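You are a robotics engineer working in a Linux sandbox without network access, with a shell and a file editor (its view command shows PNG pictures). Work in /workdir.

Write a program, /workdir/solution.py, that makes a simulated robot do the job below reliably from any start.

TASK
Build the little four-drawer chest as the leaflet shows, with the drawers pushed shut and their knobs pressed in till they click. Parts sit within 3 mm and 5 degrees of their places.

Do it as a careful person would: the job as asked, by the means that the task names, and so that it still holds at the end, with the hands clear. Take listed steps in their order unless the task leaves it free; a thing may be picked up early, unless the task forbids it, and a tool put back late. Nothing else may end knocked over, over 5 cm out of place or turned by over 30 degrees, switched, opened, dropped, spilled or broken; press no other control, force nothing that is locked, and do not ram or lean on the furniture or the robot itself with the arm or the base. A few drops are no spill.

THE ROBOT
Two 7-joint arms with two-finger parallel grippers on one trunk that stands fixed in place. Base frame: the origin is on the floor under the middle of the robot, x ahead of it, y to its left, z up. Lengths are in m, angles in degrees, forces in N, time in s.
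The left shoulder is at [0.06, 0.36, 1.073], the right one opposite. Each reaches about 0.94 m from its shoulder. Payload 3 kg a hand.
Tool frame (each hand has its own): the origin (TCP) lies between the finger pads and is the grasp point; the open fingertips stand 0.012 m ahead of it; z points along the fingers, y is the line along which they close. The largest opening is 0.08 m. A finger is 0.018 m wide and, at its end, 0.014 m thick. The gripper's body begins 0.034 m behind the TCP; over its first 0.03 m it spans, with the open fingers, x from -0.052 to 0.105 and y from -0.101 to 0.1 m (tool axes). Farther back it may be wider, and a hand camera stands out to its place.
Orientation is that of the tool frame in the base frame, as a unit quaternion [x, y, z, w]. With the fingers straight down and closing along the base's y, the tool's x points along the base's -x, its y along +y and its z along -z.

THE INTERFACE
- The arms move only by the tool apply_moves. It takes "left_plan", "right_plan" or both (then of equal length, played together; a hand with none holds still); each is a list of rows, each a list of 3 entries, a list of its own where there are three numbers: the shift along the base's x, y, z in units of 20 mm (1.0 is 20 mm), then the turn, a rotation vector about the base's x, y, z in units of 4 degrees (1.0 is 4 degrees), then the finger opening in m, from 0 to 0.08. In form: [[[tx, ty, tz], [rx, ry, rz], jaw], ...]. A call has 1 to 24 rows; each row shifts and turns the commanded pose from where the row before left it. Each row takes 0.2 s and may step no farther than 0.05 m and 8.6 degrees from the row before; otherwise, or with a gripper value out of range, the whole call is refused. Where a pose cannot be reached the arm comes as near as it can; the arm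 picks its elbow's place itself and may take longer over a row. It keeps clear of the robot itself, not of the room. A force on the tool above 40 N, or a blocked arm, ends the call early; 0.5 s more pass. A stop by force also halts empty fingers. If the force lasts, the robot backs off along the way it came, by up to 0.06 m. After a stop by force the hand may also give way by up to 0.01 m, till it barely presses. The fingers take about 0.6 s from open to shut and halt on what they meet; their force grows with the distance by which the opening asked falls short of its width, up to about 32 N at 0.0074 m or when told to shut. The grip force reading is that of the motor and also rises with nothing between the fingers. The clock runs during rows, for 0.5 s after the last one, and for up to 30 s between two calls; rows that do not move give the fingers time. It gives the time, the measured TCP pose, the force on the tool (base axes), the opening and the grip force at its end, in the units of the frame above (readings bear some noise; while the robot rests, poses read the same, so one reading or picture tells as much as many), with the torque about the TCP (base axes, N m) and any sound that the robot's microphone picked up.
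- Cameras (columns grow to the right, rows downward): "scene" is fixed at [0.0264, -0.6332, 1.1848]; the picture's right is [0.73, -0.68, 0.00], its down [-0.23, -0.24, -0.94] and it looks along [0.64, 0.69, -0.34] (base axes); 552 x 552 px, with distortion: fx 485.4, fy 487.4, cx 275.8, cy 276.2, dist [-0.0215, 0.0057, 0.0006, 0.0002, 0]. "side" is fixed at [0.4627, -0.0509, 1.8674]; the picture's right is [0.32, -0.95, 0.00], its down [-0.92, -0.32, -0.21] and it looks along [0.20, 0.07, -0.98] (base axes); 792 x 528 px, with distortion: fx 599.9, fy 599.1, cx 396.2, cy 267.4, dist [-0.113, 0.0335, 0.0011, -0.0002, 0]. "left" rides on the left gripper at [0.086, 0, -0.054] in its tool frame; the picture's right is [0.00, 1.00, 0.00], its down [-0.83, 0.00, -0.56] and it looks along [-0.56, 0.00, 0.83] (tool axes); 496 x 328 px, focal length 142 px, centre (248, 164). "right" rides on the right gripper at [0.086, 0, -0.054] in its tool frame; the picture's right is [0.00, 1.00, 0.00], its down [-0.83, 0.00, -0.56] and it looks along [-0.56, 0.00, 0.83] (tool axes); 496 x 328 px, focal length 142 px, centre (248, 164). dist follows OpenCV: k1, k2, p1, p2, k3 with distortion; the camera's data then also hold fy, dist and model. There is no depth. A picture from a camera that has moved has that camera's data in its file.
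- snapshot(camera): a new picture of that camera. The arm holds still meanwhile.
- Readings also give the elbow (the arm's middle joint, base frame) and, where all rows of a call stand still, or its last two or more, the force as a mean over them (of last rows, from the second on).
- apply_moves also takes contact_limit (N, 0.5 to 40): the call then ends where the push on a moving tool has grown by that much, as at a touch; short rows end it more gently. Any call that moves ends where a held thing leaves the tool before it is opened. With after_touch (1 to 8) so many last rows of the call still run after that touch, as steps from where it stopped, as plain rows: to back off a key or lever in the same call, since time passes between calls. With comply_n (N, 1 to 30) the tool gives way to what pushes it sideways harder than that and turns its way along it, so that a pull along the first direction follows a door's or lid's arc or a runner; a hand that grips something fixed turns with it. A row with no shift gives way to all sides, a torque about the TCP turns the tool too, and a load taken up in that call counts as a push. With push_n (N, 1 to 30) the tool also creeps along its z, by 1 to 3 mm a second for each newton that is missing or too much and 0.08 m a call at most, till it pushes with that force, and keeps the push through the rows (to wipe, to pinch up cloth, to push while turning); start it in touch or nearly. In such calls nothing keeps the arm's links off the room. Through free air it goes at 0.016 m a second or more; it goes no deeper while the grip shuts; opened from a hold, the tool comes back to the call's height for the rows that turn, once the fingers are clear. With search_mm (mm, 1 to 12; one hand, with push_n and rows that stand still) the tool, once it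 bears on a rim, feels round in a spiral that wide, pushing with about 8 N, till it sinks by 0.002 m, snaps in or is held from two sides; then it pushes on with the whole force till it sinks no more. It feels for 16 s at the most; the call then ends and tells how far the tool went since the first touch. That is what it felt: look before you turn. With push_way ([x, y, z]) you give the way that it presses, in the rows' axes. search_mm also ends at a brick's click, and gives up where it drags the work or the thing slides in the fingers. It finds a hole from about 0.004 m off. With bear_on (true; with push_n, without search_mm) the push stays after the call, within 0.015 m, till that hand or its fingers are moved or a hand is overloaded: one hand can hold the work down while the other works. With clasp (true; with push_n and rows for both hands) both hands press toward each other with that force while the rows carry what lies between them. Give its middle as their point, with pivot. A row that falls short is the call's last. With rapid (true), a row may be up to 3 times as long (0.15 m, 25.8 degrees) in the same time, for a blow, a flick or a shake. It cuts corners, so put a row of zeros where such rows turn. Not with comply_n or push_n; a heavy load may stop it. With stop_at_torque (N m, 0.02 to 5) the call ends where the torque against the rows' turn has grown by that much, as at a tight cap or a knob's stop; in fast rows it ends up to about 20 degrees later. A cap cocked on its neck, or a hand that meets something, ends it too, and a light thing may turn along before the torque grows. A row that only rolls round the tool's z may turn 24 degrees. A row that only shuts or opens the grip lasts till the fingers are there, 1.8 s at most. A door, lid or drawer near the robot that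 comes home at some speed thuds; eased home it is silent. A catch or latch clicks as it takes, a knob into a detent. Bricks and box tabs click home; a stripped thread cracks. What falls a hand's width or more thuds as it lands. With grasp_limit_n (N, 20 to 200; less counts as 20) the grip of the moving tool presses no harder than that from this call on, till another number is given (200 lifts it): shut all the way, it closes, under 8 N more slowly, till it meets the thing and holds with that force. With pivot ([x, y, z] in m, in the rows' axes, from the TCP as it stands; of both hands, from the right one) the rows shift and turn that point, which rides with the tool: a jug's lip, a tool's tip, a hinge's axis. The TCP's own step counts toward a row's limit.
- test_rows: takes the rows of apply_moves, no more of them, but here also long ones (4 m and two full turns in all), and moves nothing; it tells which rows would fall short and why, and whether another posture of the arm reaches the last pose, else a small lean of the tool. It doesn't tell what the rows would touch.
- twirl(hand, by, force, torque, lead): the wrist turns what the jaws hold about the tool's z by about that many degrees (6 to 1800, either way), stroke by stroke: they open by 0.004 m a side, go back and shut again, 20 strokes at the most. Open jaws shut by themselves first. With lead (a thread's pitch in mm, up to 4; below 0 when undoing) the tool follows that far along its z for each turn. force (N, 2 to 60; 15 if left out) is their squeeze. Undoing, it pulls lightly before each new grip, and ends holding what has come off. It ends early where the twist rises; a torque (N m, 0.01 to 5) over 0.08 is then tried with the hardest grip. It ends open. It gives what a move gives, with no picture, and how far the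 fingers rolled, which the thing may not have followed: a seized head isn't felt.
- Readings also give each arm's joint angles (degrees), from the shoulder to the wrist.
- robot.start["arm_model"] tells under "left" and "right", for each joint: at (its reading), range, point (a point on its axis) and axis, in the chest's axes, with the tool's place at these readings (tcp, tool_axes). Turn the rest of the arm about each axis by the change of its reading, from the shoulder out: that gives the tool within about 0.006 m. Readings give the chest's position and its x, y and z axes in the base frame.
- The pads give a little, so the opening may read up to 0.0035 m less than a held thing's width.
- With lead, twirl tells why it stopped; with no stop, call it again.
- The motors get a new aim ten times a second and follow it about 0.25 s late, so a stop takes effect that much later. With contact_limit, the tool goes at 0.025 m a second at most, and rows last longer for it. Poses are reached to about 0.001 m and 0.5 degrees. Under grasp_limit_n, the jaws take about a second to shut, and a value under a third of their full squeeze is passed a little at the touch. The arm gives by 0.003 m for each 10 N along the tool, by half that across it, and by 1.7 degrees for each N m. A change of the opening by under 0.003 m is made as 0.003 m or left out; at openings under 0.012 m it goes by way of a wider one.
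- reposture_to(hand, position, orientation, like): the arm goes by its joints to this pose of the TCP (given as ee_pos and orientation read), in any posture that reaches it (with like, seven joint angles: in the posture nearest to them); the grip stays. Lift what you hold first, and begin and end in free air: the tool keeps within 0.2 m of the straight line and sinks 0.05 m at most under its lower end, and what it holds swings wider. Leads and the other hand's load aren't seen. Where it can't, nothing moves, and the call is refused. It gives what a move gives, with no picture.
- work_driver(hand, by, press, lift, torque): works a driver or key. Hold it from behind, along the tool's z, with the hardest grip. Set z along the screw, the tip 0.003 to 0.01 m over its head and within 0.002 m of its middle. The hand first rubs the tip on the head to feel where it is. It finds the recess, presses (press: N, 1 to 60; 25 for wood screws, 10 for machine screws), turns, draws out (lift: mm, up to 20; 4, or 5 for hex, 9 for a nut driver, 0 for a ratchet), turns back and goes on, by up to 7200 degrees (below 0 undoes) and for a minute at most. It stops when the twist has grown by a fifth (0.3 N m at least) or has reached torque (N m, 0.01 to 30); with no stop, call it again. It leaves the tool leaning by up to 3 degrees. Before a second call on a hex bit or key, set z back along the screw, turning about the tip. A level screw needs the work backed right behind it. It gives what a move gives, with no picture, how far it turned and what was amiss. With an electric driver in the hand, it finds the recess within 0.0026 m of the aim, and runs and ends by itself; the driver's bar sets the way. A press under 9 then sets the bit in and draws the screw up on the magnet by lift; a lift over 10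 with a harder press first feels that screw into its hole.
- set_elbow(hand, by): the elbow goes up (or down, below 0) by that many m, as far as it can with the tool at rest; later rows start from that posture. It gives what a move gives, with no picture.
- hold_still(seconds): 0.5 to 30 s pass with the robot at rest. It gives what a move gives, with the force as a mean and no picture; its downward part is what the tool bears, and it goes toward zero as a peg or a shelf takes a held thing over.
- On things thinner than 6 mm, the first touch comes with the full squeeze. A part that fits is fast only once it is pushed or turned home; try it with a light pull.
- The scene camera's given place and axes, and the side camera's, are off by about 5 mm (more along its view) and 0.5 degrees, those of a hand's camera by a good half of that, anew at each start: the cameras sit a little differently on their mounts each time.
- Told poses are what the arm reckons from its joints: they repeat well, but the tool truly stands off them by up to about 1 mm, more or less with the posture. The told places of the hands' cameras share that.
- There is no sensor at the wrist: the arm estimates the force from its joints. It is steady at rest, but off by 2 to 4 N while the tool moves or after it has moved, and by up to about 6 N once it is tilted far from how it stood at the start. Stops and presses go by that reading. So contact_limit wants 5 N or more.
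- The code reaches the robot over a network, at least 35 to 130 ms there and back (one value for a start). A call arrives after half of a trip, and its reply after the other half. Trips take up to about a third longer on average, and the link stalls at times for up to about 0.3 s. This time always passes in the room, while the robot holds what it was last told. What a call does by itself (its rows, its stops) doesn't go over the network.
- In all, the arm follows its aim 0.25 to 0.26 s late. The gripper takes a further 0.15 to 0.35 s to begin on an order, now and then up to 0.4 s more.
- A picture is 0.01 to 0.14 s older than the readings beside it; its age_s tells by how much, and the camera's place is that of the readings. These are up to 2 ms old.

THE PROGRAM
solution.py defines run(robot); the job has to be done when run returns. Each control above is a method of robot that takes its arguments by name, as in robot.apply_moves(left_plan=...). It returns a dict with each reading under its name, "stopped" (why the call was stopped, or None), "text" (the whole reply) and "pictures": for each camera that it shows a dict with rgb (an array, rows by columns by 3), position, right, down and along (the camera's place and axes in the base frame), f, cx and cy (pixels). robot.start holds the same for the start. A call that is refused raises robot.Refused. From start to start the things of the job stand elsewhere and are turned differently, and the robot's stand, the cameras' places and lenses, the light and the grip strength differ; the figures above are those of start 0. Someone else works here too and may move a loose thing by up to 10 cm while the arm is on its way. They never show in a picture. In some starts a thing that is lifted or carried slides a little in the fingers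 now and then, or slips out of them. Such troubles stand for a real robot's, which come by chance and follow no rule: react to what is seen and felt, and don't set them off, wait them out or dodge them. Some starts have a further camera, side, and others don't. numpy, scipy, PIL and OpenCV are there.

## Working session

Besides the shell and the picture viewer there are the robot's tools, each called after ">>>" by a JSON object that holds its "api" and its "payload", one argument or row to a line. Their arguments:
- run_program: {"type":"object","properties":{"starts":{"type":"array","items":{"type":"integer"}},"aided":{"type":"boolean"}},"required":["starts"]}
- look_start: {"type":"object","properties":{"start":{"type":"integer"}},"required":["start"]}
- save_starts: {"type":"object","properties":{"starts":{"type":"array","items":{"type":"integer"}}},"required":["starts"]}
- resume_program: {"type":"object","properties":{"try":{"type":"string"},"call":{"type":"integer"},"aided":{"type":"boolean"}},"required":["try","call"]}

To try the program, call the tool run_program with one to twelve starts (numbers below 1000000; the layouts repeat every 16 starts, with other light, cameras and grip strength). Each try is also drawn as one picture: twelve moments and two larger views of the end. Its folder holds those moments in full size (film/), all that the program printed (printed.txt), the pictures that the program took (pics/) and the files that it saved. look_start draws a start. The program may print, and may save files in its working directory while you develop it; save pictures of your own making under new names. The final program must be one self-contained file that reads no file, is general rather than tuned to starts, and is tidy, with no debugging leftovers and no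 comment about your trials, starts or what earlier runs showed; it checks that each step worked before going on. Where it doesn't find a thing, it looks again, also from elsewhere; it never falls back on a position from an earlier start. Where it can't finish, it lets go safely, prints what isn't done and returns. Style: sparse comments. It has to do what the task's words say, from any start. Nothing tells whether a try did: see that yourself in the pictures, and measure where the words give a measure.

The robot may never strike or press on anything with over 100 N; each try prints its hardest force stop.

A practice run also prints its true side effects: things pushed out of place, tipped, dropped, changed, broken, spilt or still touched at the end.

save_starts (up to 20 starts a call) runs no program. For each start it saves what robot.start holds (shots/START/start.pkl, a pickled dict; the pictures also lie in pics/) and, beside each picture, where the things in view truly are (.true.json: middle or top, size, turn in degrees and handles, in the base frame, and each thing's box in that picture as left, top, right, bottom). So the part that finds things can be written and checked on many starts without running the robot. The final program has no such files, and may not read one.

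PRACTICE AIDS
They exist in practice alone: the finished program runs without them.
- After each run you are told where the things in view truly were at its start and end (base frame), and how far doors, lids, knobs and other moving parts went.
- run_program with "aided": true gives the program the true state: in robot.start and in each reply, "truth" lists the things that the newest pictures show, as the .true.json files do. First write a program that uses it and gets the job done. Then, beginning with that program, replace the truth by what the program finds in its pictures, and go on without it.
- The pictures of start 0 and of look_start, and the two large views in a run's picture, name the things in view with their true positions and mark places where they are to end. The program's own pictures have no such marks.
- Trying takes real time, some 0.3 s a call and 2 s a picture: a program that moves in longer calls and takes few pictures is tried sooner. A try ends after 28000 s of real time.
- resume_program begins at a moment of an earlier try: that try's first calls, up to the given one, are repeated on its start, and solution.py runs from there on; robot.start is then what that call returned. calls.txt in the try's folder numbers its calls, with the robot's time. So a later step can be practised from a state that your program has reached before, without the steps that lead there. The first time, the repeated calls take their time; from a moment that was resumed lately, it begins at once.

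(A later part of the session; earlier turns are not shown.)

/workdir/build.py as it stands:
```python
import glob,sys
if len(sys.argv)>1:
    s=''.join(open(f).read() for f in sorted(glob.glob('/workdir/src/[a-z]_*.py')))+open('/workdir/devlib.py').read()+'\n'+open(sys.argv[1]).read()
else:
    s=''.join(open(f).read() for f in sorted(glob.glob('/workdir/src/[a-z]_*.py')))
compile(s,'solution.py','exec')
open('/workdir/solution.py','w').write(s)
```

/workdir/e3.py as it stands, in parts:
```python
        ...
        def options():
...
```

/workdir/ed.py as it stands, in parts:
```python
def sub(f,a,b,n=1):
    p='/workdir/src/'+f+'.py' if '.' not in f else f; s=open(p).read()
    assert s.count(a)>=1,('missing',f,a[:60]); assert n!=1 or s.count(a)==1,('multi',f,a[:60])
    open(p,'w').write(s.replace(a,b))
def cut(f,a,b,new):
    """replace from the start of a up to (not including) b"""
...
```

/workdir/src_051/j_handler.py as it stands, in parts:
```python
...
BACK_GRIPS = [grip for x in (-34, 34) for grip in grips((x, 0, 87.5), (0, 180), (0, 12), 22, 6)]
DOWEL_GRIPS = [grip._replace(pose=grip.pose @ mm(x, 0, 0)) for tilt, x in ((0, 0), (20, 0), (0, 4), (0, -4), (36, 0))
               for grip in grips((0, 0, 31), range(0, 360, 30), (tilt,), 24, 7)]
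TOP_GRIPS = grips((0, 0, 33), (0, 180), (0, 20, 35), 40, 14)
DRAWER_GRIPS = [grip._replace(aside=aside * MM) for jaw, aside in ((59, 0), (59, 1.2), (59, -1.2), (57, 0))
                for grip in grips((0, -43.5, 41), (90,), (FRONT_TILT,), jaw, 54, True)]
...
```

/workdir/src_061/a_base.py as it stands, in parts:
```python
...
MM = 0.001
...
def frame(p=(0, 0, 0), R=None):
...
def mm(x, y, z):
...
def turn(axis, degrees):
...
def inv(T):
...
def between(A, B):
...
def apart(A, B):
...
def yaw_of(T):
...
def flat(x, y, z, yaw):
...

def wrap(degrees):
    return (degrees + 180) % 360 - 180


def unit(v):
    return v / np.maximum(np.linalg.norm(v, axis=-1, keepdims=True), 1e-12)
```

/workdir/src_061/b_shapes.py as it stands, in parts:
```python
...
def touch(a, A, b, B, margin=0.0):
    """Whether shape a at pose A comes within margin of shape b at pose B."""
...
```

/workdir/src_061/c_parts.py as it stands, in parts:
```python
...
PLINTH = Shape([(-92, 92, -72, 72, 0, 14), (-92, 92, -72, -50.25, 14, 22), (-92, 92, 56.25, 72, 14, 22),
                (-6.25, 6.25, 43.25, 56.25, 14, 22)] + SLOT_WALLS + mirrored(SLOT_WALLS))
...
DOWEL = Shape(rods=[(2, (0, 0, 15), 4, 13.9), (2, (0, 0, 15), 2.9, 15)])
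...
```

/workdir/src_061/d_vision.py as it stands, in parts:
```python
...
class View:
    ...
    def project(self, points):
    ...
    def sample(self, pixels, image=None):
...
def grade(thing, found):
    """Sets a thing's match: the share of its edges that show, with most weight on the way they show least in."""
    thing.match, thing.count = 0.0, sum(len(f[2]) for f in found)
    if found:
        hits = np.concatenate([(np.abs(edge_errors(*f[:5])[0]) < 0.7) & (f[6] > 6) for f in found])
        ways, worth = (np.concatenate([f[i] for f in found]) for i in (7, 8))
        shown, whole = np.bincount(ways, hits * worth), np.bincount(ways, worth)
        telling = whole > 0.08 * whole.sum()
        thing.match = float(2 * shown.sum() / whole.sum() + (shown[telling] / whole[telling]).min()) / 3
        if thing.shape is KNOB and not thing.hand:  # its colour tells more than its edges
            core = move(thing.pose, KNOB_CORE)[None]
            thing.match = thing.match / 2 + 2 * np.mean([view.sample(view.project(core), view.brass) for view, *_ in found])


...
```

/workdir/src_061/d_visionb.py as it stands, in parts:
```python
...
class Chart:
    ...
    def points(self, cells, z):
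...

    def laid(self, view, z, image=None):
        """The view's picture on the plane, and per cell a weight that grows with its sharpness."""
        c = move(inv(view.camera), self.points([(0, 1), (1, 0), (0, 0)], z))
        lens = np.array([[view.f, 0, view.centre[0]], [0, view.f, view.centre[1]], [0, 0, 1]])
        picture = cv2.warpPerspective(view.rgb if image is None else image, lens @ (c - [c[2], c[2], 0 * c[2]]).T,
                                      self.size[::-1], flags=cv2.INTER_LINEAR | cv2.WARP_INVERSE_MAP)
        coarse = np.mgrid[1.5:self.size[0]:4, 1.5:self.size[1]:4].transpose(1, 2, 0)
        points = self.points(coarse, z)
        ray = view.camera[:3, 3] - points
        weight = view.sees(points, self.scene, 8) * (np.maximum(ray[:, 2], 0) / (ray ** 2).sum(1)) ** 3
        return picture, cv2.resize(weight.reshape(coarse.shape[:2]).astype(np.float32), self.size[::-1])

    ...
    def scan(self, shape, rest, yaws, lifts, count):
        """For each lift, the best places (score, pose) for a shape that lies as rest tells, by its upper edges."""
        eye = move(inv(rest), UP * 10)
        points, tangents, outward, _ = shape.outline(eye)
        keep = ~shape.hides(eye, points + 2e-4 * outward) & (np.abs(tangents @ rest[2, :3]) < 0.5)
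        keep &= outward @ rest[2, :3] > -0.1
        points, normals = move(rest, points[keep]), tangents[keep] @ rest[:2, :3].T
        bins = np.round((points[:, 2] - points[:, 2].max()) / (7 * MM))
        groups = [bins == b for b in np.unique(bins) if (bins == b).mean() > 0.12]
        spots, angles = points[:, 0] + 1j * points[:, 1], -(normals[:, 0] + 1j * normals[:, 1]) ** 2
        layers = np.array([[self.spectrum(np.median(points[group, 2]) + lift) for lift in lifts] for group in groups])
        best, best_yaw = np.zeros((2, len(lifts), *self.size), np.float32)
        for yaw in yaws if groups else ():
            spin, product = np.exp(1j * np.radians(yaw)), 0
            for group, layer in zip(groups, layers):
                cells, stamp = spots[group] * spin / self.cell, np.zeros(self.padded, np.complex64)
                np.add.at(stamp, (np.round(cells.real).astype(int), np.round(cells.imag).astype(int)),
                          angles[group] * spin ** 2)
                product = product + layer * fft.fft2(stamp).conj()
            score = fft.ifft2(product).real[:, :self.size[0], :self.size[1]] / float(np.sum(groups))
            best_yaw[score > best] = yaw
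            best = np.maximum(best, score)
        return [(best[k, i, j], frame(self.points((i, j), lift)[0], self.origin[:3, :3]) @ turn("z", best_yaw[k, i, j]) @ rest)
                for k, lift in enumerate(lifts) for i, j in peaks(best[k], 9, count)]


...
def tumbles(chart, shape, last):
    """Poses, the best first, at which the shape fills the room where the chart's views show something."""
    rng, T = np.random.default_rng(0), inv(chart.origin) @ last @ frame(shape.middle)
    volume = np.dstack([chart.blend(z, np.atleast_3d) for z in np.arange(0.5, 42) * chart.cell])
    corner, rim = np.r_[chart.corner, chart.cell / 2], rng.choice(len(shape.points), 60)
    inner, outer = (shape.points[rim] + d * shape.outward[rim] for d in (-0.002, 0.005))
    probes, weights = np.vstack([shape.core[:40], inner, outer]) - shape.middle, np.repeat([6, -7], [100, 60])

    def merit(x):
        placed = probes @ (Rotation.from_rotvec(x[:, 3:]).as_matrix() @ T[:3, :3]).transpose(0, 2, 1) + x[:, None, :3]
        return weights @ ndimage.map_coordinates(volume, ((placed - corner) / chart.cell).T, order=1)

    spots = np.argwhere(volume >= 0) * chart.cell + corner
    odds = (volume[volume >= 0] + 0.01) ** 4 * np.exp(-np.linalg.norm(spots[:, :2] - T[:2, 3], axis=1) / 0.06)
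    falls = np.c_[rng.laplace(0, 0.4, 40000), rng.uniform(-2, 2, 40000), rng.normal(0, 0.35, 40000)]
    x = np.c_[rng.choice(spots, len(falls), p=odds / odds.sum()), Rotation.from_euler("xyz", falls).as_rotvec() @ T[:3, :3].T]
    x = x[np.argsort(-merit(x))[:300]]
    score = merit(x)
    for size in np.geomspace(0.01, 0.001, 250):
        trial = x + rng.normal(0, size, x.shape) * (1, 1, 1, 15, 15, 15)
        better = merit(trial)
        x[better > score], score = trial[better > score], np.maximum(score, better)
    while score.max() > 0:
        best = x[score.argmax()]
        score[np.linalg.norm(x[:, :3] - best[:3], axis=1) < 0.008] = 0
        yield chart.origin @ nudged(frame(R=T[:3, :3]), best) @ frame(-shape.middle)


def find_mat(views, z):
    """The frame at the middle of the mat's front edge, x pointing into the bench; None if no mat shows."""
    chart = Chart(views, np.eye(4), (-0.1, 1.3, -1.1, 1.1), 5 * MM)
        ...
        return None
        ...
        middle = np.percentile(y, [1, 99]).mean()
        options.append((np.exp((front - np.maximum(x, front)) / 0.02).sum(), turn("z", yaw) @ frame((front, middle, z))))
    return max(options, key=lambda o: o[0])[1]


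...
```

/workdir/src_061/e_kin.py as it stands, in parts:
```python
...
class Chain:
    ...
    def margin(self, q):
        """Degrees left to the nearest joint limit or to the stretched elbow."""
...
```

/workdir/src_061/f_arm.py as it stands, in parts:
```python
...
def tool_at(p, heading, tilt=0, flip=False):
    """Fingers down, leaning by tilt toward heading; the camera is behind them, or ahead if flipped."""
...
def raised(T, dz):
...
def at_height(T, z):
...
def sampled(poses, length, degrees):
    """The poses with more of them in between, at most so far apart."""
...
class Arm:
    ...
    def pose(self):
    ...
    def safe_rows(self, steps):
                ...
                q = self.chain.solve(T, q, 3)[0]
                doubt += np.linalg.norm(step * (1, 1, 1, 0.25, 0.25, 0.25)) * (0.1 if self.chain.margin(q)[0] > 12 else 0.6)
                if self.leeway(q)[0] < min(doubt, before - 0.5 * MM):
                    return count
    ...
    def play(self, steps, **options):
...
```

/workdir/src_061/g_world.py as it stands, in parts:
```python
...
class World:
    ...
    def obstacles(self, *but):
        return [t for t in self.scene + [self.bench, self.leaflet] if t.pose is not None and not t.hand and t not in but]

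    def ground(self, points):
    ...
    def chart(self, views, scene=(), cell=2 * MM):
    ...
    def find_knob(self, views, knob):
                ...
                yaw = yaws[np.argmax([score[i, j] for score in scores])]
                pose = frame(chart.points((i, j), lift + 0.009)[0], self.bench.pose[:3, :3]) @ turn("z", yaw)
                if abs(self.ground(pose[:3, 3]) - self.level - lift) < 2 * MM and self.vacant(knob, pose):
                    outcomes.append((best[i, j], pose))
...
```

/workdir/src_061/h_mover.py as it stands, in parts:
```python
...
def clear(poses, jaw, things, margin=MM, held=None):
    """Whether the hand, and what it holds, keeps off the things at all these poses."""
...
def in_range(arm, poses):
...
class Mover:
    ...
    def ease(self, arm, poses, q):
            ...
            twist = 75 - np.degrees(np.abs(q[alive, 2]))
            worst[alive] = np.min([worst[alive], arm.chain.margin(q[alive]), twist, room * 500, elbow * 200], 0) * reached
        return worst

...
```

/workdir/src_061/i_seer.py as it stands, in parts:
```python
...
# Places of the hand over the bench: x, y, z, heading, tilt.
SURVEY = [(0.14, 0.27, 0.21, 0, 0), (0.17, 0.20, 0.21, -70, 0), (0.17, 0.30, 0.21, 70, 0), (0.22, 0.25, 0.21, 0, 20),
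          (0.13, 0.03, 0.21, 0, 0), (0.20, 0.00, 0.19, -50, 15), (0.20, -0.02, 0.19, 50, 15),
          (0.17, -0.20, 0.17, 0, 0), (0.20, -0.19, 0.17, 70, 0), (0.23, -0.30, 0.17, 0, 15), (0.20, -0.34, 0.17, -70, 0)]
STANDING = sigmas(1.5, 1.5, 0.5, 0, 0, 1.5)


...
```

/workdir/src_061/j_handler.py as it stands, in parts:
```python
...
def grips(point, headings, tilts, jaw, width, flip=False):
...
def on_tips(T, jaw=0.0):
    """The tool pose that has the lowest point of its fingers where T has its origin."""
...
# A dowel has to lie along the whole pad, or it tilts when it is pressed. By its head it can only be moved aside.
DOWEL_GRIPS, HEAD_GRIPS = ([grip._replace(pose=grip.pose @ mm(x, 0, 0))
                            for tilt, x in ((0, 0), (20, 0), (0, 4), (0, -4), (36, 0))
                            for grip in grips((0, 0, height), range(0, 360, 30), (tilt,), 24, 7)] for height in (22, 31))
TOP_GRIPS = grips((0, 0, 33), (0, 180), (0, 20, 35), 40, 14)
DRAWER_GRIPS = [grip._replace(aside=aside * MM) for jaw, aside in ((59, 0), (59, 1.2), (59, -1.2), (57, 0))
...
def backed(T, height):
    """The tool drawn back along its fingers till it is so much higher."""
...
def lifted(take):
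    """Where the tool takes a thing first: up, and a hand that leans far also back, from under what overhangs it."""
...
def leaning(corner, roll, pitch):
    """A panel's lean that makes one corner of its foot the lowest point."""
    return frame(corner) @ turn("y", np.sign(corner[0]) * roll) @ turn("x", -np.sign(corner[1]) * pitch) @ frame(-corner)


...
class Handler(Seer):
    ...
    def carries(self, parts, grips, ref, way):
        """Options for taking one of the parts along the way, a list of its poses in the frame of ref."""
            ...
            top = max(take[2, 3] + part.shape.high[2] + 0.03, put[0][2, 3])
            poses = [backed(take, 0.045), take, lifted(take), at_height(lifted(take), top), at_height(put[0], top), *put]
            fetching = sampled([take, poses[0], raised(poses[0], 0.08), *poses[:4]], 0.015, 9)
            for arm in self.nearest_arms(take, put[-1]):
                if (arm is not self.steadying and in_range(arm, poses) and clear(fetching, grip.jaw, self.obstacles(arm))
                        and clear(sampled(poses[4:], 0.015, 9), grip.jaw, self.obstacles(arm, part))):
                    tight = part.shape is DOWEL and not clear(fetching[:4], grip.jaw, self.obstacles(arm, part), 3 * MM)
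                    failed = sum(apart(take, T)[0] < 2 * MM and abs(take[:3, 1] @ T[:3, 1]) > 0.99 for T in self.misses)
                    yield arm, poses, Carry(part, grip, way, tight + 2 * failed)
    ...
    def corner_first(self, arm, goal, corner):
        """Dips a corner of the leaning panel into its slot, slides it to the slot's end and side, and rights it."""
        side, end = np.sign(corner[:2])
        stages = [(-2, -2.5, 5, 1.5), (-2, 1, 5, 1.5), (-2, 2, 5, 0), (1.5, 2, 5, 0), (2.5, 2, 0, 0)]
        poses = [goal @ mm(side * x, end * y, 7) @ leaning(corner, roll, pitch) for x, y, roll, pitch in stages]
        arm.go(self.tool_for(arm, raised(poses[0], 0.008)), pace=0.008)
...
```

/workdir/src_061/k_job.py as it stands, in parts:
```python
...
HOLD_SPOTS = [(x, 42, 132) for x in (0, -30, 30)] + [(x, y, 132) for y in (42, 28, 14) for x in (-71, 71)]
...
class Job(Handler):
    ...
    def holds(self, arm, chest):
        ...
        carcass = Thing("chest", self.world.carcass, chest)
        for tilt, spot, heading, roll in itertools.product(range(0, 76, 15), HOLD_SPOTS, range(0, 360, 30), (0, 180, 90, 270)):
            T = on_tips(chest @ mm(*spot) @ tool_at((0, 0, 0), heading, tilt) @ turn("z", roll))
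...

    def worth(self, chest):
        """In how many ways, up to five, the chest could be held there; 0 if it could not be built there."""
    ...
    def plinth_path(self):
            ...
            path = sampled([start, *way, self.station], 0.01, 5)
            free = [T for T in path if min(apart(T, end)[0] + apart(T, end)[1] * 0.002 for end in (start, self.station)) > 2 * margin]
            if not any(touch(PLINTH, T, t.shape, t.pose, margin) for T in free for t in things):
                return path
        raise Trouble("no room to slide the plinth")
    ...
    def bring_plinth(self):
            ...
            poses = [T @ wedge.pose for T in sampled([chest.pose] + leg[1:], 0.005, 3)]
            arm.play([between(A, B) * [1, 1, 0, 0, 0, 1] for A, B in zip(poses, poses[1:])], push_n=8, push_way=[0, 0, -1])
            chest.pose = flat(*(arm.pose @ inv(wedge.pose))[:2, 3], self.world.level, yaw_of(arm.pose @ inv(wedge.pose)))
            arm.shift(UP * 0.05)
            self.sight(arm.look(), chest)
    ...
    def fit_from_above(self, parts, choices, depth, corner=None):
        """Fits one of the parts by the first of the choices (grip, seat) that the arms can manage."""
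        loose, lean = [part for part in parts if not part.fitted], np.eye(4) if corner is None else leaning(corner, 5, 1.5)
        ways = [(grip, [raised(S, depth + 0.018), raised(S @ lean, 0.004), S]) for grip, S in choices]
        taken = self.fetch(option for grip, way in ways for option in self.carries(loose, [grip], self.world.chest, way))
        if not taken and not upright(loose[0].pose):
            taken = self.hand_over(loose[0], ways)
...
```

```bash
cd /workdir && cat > /tmp/e.py <<'EOF'
import sys; sys.path.insert(0,'/workdir')
from ed import *
sub('src/a_base.py','''def wrap(degrees):
    return (degrees + 180) % 360 - 180


''','')
sub('src/d_vision.py','''            thing.match = thing.match / 2 + 2 * np.mean([view.sample(view.project(core), view.brass) for view, *_ in found])
''','''            brass = np.mean([view.sample(view.project(core), view.brass) for view, *_ in found])
            thing.match = thing.match / 2 + 2 * brass
''')
f='src/d_visionb.py'
sub(f,'''        return [(best[k, i, j], frame(self.points((i, j), lift)[0], self.origin[:3, :3]) @ turn("z", best_yaw[k, i, j]) @ rest)
''','''        return [(best[k, i, j], self.place((i, j), lift, best_yaw[k, i, j]) @ rest)
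''')
sub(f,'''    def laid(self, view, z, image=None):
''','''    def place(self, cell, z, yaw):
        return frame(self.points(cell, z)[0], self.origin[:3, :3]) @ turn("z", yaw)

    def laid(self, view, z, image=None):
''')
sub('src/g_world.py','''                pose = frame(chart.points((i, j), lift + 0.009)[0], self.bench.pose[:3, :3]) @ turn("z", yaw)
''','''                pose = chart.place((i, j), lift + 0.009, yaw)
''')
sub(f,'''    x = np.c_[rng.choice(spots, len(falls), p=odds / odds.sum()), Rotation.from_euler("xyz", falls).as_rotvec() @ T[:3, :3].T]
''','''    turns = Rotation.from_euler("xyz", falls).as_rotvec() @ T[:3, :3].T
    x = np.c_[rng.choice(spots, len(falls), p=odds / odds.sum()), turns]
''')
sub(f,'''        options.append((np.exp((front - np.maximum(x, front)) / 0.02).sum(), turn("z", yaw) @ frame((front, middle, z))))
''','''        near_front = np.exp((front - np.maximum(x, front)) / 0.02).sum()
        options.append((near_front, turn("z", yaw) @ frame((front, middle, z))))
''')
sub('src/f_arm.py','''                doubt += np.linalg.norm(step * (1, 1, 1, 0.25, 0.25, 0.25)) * (0.1 if self.chain.margin(q)[0] > 12 else 0.6)
''','''                drift = 0.1 if self.chain.margin(q)[0] > 12 else 0.6
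                doubt += drift * np.linalg.norm(step * (1, 1, 1, 0.25, 0.25, 0.25))
''')
sub('src/g_world.py','''        return [t for t in self.scene + [self.bench, self.leaflet] if t.pose is not None and not t.hand and t not in but]
''','''        things = self.scene + [self.bench, self.leaflet]
        return [t for t in things if t.pose is not None and not t.hand and t not in but]
''')
sub('src/h_mover.py','''            worst[alive] = np.min([worst[alive], arm.chain.margin(q[alive]), twist, room * 500, elbow * 200], 0) * reached
''','''            margins = [worst[alive], arm.chain.margin(q[alive]), twist, room * 500, elbow * 200]
            worst[alive] = np.min(margins, 0) * reached
''')
cut('src/i_seer.py','SURVEY = [','STANDING =','''SURVEY = [(0.14, 0.27, 0.21, 0, 0), (0.17, 0.20, 0.21, -70, 0), (0.17, 0.30, 0.21, 70, 0), (0.22, 0.25, 0.21, 0, 20),
          (0.13, 0.03, 0.21, 0, 0), (0.20, 0.00, 0.19, -50, 15), (0.20, -0.02, 0.19, 50, 15),
          (0.17, -0.20, 0.17, 0, 0), (0.20, -0.19, 0.17, 70, 0), (0.23, -0.30, 0.17, 0, 15),
          (0.20, -0.34, 0.17, -70, 0)]
''')
f='src/j_handler.py'
cut(f,'DOWEL_GRIPS, HEAD_GRIPS = (','TOP_GRIPS =','''DOWEL_GRIPS = [grip._replace(pose=grip.pose @ mm(x, 0, 0)) for tilt, x in ((0, 0), (20, 0), (0, 4), (0, -4), (36, 0))
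               for grip in grips((0, 0, 22), range(0, 360, 30), (tilt,), 24, 7)]
HEAD_GRIPS = [grip._replace(pose=raised(grip.pose, 9 * MM)) for grip in DOWEL_GRIPS]
''')
sub(f,'''    return frame(corner) @ turn("y", np.sign(corner[0]) * roll) @ turn("x", -np.sign(corner[1]) * pitch) @ frame(-corner)
''','''    side, end = np.sign(corner[:2])
    return frame(corner) @ turn("y", side * roll) @ turn("x", -end * pitch) @ frame(-corner)
''')
sub(f,'''            poses = [backed(take, 0.045), take, lifted(take), at_height(lifted(take), top), at_height(put[0], top), *put]
''','''            across = [at_height(lifted(take), top), at_height(put[0], top)]
            poses = [backed(take, 0.045), take, lifted(take), *across, *put]
''')
sub(f,'''                if (arm is not self.steadying and in_range(arm, poses) and clear(fetching, grip.jaw, self.obstacles(arm))
                        and clear(sampled(poses[4:], 0.015, 9), grip.jaw, self.obstacles(arm, part))):
                    tight = part.shape is DOWEL and not clear(fetching[:4], grip.jaw, self.obstacles(arm, part), 3 * MM)
''','''                things, others = self.obstacles(arm), self.obstacles(arm, part)
                if (arm is not self.steadying and in_range(arm, poses) and clear(fetching, grip.jaw, things)
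                        and clear(sampled(poses[4:], 0.015, 9), grip.jaw, others)):
                    tight = part.shape is DOWEL and not clear(fetching[:4], grip.jaw, others, 3 * MM)
''')
f='src/k_job.py'
cut(f,'        for tilt, spot, heading, roll in itertools.product(range(0, 76, 15), HOLD_SPOTS','    def worth(','''        tilts, headings, rolls = range(0, 76, 15), range(0, 360, 30), (0, 180, 90, 270)
        for tilt, spot, heading, roll in itertools.product(tilts, HOLD_SPOTS, headings, rolls):
            T = on_tips(chest @ mm(*spot) @ tool_at((0, 0, 0), heading, tilt) @ turn("z", roll))
            poses = [raised(T, 0.05), T]
            if (in_range(arm, poses) and clear(poses[::-1], 0, things, 0.012)
                    and clear([raised(T, 0.004)], 0, [carcass])):
                yield arm, poses, None

''')
sub(f,'''            free = [T for T in path if min(apart(T, end)[0] + apart(T, end)[1] * 0.002 for end in (start, self.station)) > 2 * margin]
            if not any(touch(PLINTH, T, t.shape, t.pose, margin) for T in free for t in things):
''','''            midway = [T for T in path
                      if all(np.dot(apart(T, end), (1, 0.002)) > 2 * margin for end in (start, self.station))]
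            if not any(touch(PLINTH, T, t.shape, t.pose, margin) for T in midway for t in things):
''')
sub(f,'''            arm.play([between(A, B) * [1, 1, 0, 0, 0, 1] for A, B in zip(poses, poses[1:])], push_n=8, push_way=[0, 0, -1])
            chest.pose = flat(*(arm.pose @ inv(wedge.pose))[:2, 3], self.world.level, yaw_of(arm.pose @ inv(wedge.pose)))
''','''            steps = [between(A, B) * [1, 1, 0, 0, 0, 1] for A, B in zip(poses, poses[1:])]
            arm.play(steps, push_n=8, push_way=[0, 0, -1])
            slid = arm.pose @ inv(wedge.pose)
            chest.pose = flat(*slid[:2, 3], self.world.level, yaw_of(slid))
''')
sub(f,'''        loose, lean = [part for part in parts if not part.fitted], np.eye(4) if corner is None else leaning(corner, 5, 1.5)
''','''        chest, loose = self.world.chest, [part for part in parts if not part.fitted]
        lean = np.eye(4) if corner is None else leaning(corner, 5, 1.5)
''')
sub(f,'''self.carries(loose, [grip], self.world.chest, way))
        if not taken and not upright''','''self.carries(loose, [grip], chest, way))
        if not taken and not upright''')
EOF
python3 /tmp/e.py; awk 'length>120 {print FILENAME":"FNR": "$0}' src/*.py; grep -n "wrap(" src/*.py devlib.py mock.py x0.py | head; export OMP_NUM_THREADS=1; sed -n 130,262p src/d_vision.py | head -120
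```

```text
def edge_map(image):
    """Edges as vectors: their length is the strength, up to 1, their angle twice that of the gradient."""
    soft = cv2.GaussianBlur(image, (0, 0), 0.6)
    gx, gy = (cv2.Sobel(soft, -1, dx, 1 - dx, scale=1 / 8) for dx in (1, 0))
    size = np.sqrt((gx * gx + gy * gy).sum(2)) + 1e-6
    scale = size * (size + 7 + soft.mean(2) / 14)
    return np.dstack([(gx * gx - gy * gy).sum(2), 2 * (gx * gy).sum(2)]) / scale[..., None]


def doubled(normals):
    return np.c_[normals[:, 0] ** 2 - normals[:, 1] ** 2, 2 * normals[:, 0] * normals[:, 1]]


def sigmas(x, y, z, rx, ry, rz, axes=np.eye(3)):
    """How unsure a pose is, in mm and degrees along and about the axes; as a matrix that makes steps of unit noise."""
    return linalg.block_diag(axes, axes) * np.maximum(np.r_[np.array([x, y, z]) * MM, np.radians([rx, ry, rz])], 1e-6)


def hinged(spread, T):
    """The spread of a pose T that turns about its parent's origin instead of its own."""
    return np.vstack([spread[:3] + np.cross(spread[3:].T, T[:3, 3]).T, spread[3:]])


ON_BENCH = sigmas(20, 20, 0, 0, 0, 10)


def fit(views, free, scene=(), reaches=(3, 2, 1.2)):
    """Refines the poses of the things and eyes in free ({item: sigmas of its first guess}) from the views' edges."""
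    items = list(free)
    things = [t for t in items if isinstance(t, Thing)]
    scene = list(dict.fromkeys(things + list(scene)))
    first = [item.pose.copy() for item in items]
    prior = linalg.block_diag(*(np.linalg.inv(free[item]).T @ np.linalg.inv(free[item]) for item in items))
    for reach in reaches:
        found = []
        for view, thing in itertools.product(views, things):
            points, pixels, normals, line, way = view.edges(thing, scene)
            if len(points):
                offset, strength = view.find_edges(pixels, normals, line, reach)
                spacing = np.linalg.norm(np.gradient(pixels, axis=0), axis=1) if len(pixels) > 1 else 1
                weight = np.clip((strength - 3) / 15, 0, 1) * np.clip(spacing / 3, 0.1, 1)
                weight /= 1 + 0.13 * np.bincount(line, weight)[line]  # the samples of a line share part of their error
                target, worth = pixels + offset[:, None] * normals, np.bincount(line)[line] ** -0.5
                found.append((view, thing, points, target, normals, weight, strength, way, worth))
        for scale in (reach * 0.6, reach * 0.4, reach * 0.3):
            H = prior.copy()
            g = prior @ np.concatenate([between(T, item.pose) for T, item in zip(first, items)])
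            for view, thing, points, target, normals, weight, *_ in found:
                error, blocks = edge_errors(view, thing, points, target, normals)
                J = np.hstack([blocks.get(item, np.zeros((len(error), 6))) for item in items])
                w = weight / (1 + (error / scale) ** 2) ** 2 / 0.7 ** 2
                H += J.T @ (J * w[:, None])
                g += J.T @ (w * error)
            for item, step in zip(items, np.linalg.solve(H, -g).reshape(-1, 6)):
                item.pose = nudged(item.pose, step)
    for thing in things:
        grade(thing, [f for f in found if f[1] is thing])


def grade(thing, found):
    """Sets a thing's match: the share of its edges that show, with most weight on the way they show least in."""
    thing.match, thing.count = 0.0, sum(len(f[2]) for f in found)
    if found:
        hits = np.concatenate([(np.abs(edge_errors(*f[:5])[0]) < 0.7) & (f[6] > 6) for f in found])
        ways, worth = (np.concatenate([f[i] for f in found]) for i in (7, 8))
        shown, whole = np.bincount(ways, hits * worth), np.bincount(ways, worth)
        telling = whole > 0.08 * whole.sum()
        thing.match = float(2 * shown.sum() / whole.sum() + (shown[telling] / whole[telling]).min()) / 3
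        if thing.shape is KNOB and not thing.hand:  # its colour tells more than its edges
            core = move(thing.pose, KNOB_CORE)[None]
            brass = np.mean([view.sample(view.project(core), view.brass) for view, *_ in found])
            thing.match = thing.match / 2 + 2 * brass


def edge_errors(view, thing, points, target, normals):
    T, camera = view.placed(thing), view.camera
    world = move(T, points)
    c = move(inv(camera), world)
    ray = c[:, :2] / c[:, 2:]
    error = ((ray * view.f + view.centre - target) * normals).sum(1)
    slope = (np.c_[normals, -(normals * ray).sum(1)] * view.f / c[:, 2:]) @ camera[:3, :3].T
    R, Q = view.parent(thing)[:3, :3], view.tool[:3, :3]
    return error, {thing: np.c_[slope @ R, np.cross(world - T[:3, 3], slope) @ R],
                   view.eye: -np.c_[slope @ Q, np.cross(world - camera[:3, 3], slope) @ Q]}


def guesses(views, thing, spread, scene=(), count=3, tries=3000):
    """The few distinct poses within spread of the thing's own whose edges fall best on those of the views."""
    steps = np.random.default_rng(0).uniform(-1, 1, (tries, 6)) @ spread.T
    steps[0] = 0
    turns, score = Rotation.from_rotvec(steps[:, 3:]).as_matrix() @ thing.pose[:3, :3], np.zeros(tries)
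    for view in views:
        points, _, normals, line, _ = view.edges(thing, scene, crowd=0)
        if len(points):
            worth = np.cumsum(np.bincount(line)[line] ** -0.5)
            some = np.searchsorted(worth, np.linspace(0, worth[-1], 150))
            placed = points[some] @ turns.transpose(0, 2, 1) + (thing.pose[:3, 3] + steps[:, :3])[:, None]
            found = view.sample(view.project(move(view.parent(thing), placed)), view.edge_map)
            score += (found * doubled(normals[some])).sum((1, 2)) * worth[-1]
    size, best = thing.shape.radius, []
    while len(best) < count and score.max() > -np.inf:
        best.append(steps[score.argmax()])
        score[np.linalg.norm((steps - best[-1]) * [1, 1, 1, size, size, size], axis=1) < 3 * MM] = -np.inf
    return [nudged(thing.pose, step) for step in best]


def best_fit(views, thing, poses, spread, scene=()):
    """Fits the thing from each of the poses and keeps the outcome that matches best."""
    outcomes = []
    for thing.pose in poses:
        fit(views, {thing: spread}, scene)
        outcomes.append((thing.match, thing.count, thing.pose))
    thing.match, thing.count, thing.pose = max(outcomes, key=lambda o: o[0] * o[1] / (o[1] + 10))
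    return thing.match


def locate(views, thing, spread, scene=(), count=3):
    return best_fit(views, thing, guesses(views, thing, spread, scene, count), spread / 2, scene)
```

```bash
cd /workdir && export OMP_NUM_THREADS=1; (python3 mock.py 0 1 > /tmp/m0.txt 2>&1 & python3 q12.py 061_start7[56]; wait; cut -c1-250 /tmp/m0.txt); python3 build.py && rm -rf src_062 && cp -r src src_062 && cp solution.py solution_062.py.txt
```

```text
061_start75 n11 mat 745.0 fix 739.5 stock 739.7  match 0.77 lost 0  35s
061_start76 n11 mat 745.0 fix 739.3 stock 739.5  match 0.75 lost 0  34s
== 0 station(135 21 0) 0.3s stroke(39) L:left L:righ L:midd L:back L:dowe L:dowe L:top hold(0 42 t0) R:draw R:draw R:draw R:draw down hold(-0 42 t0) R:draw R:knob R:knob R:knob R:knob down hold(-0 42 t0) R:knob | sim 665 real 21
== 1 station(100 8 20) 9.5s R:dowe* down stroke(27) R:left R:righ R:midd R:back R:dowe R:dowe R:top hold(-65 45 t30) R:draw* R:draw down hold(-65 45 t30) R:draw* R:draw down hold(-65 45 t30) R:draw* R:draw down hold(-65 45 t30) R:draw* R:knob R:knob 
```

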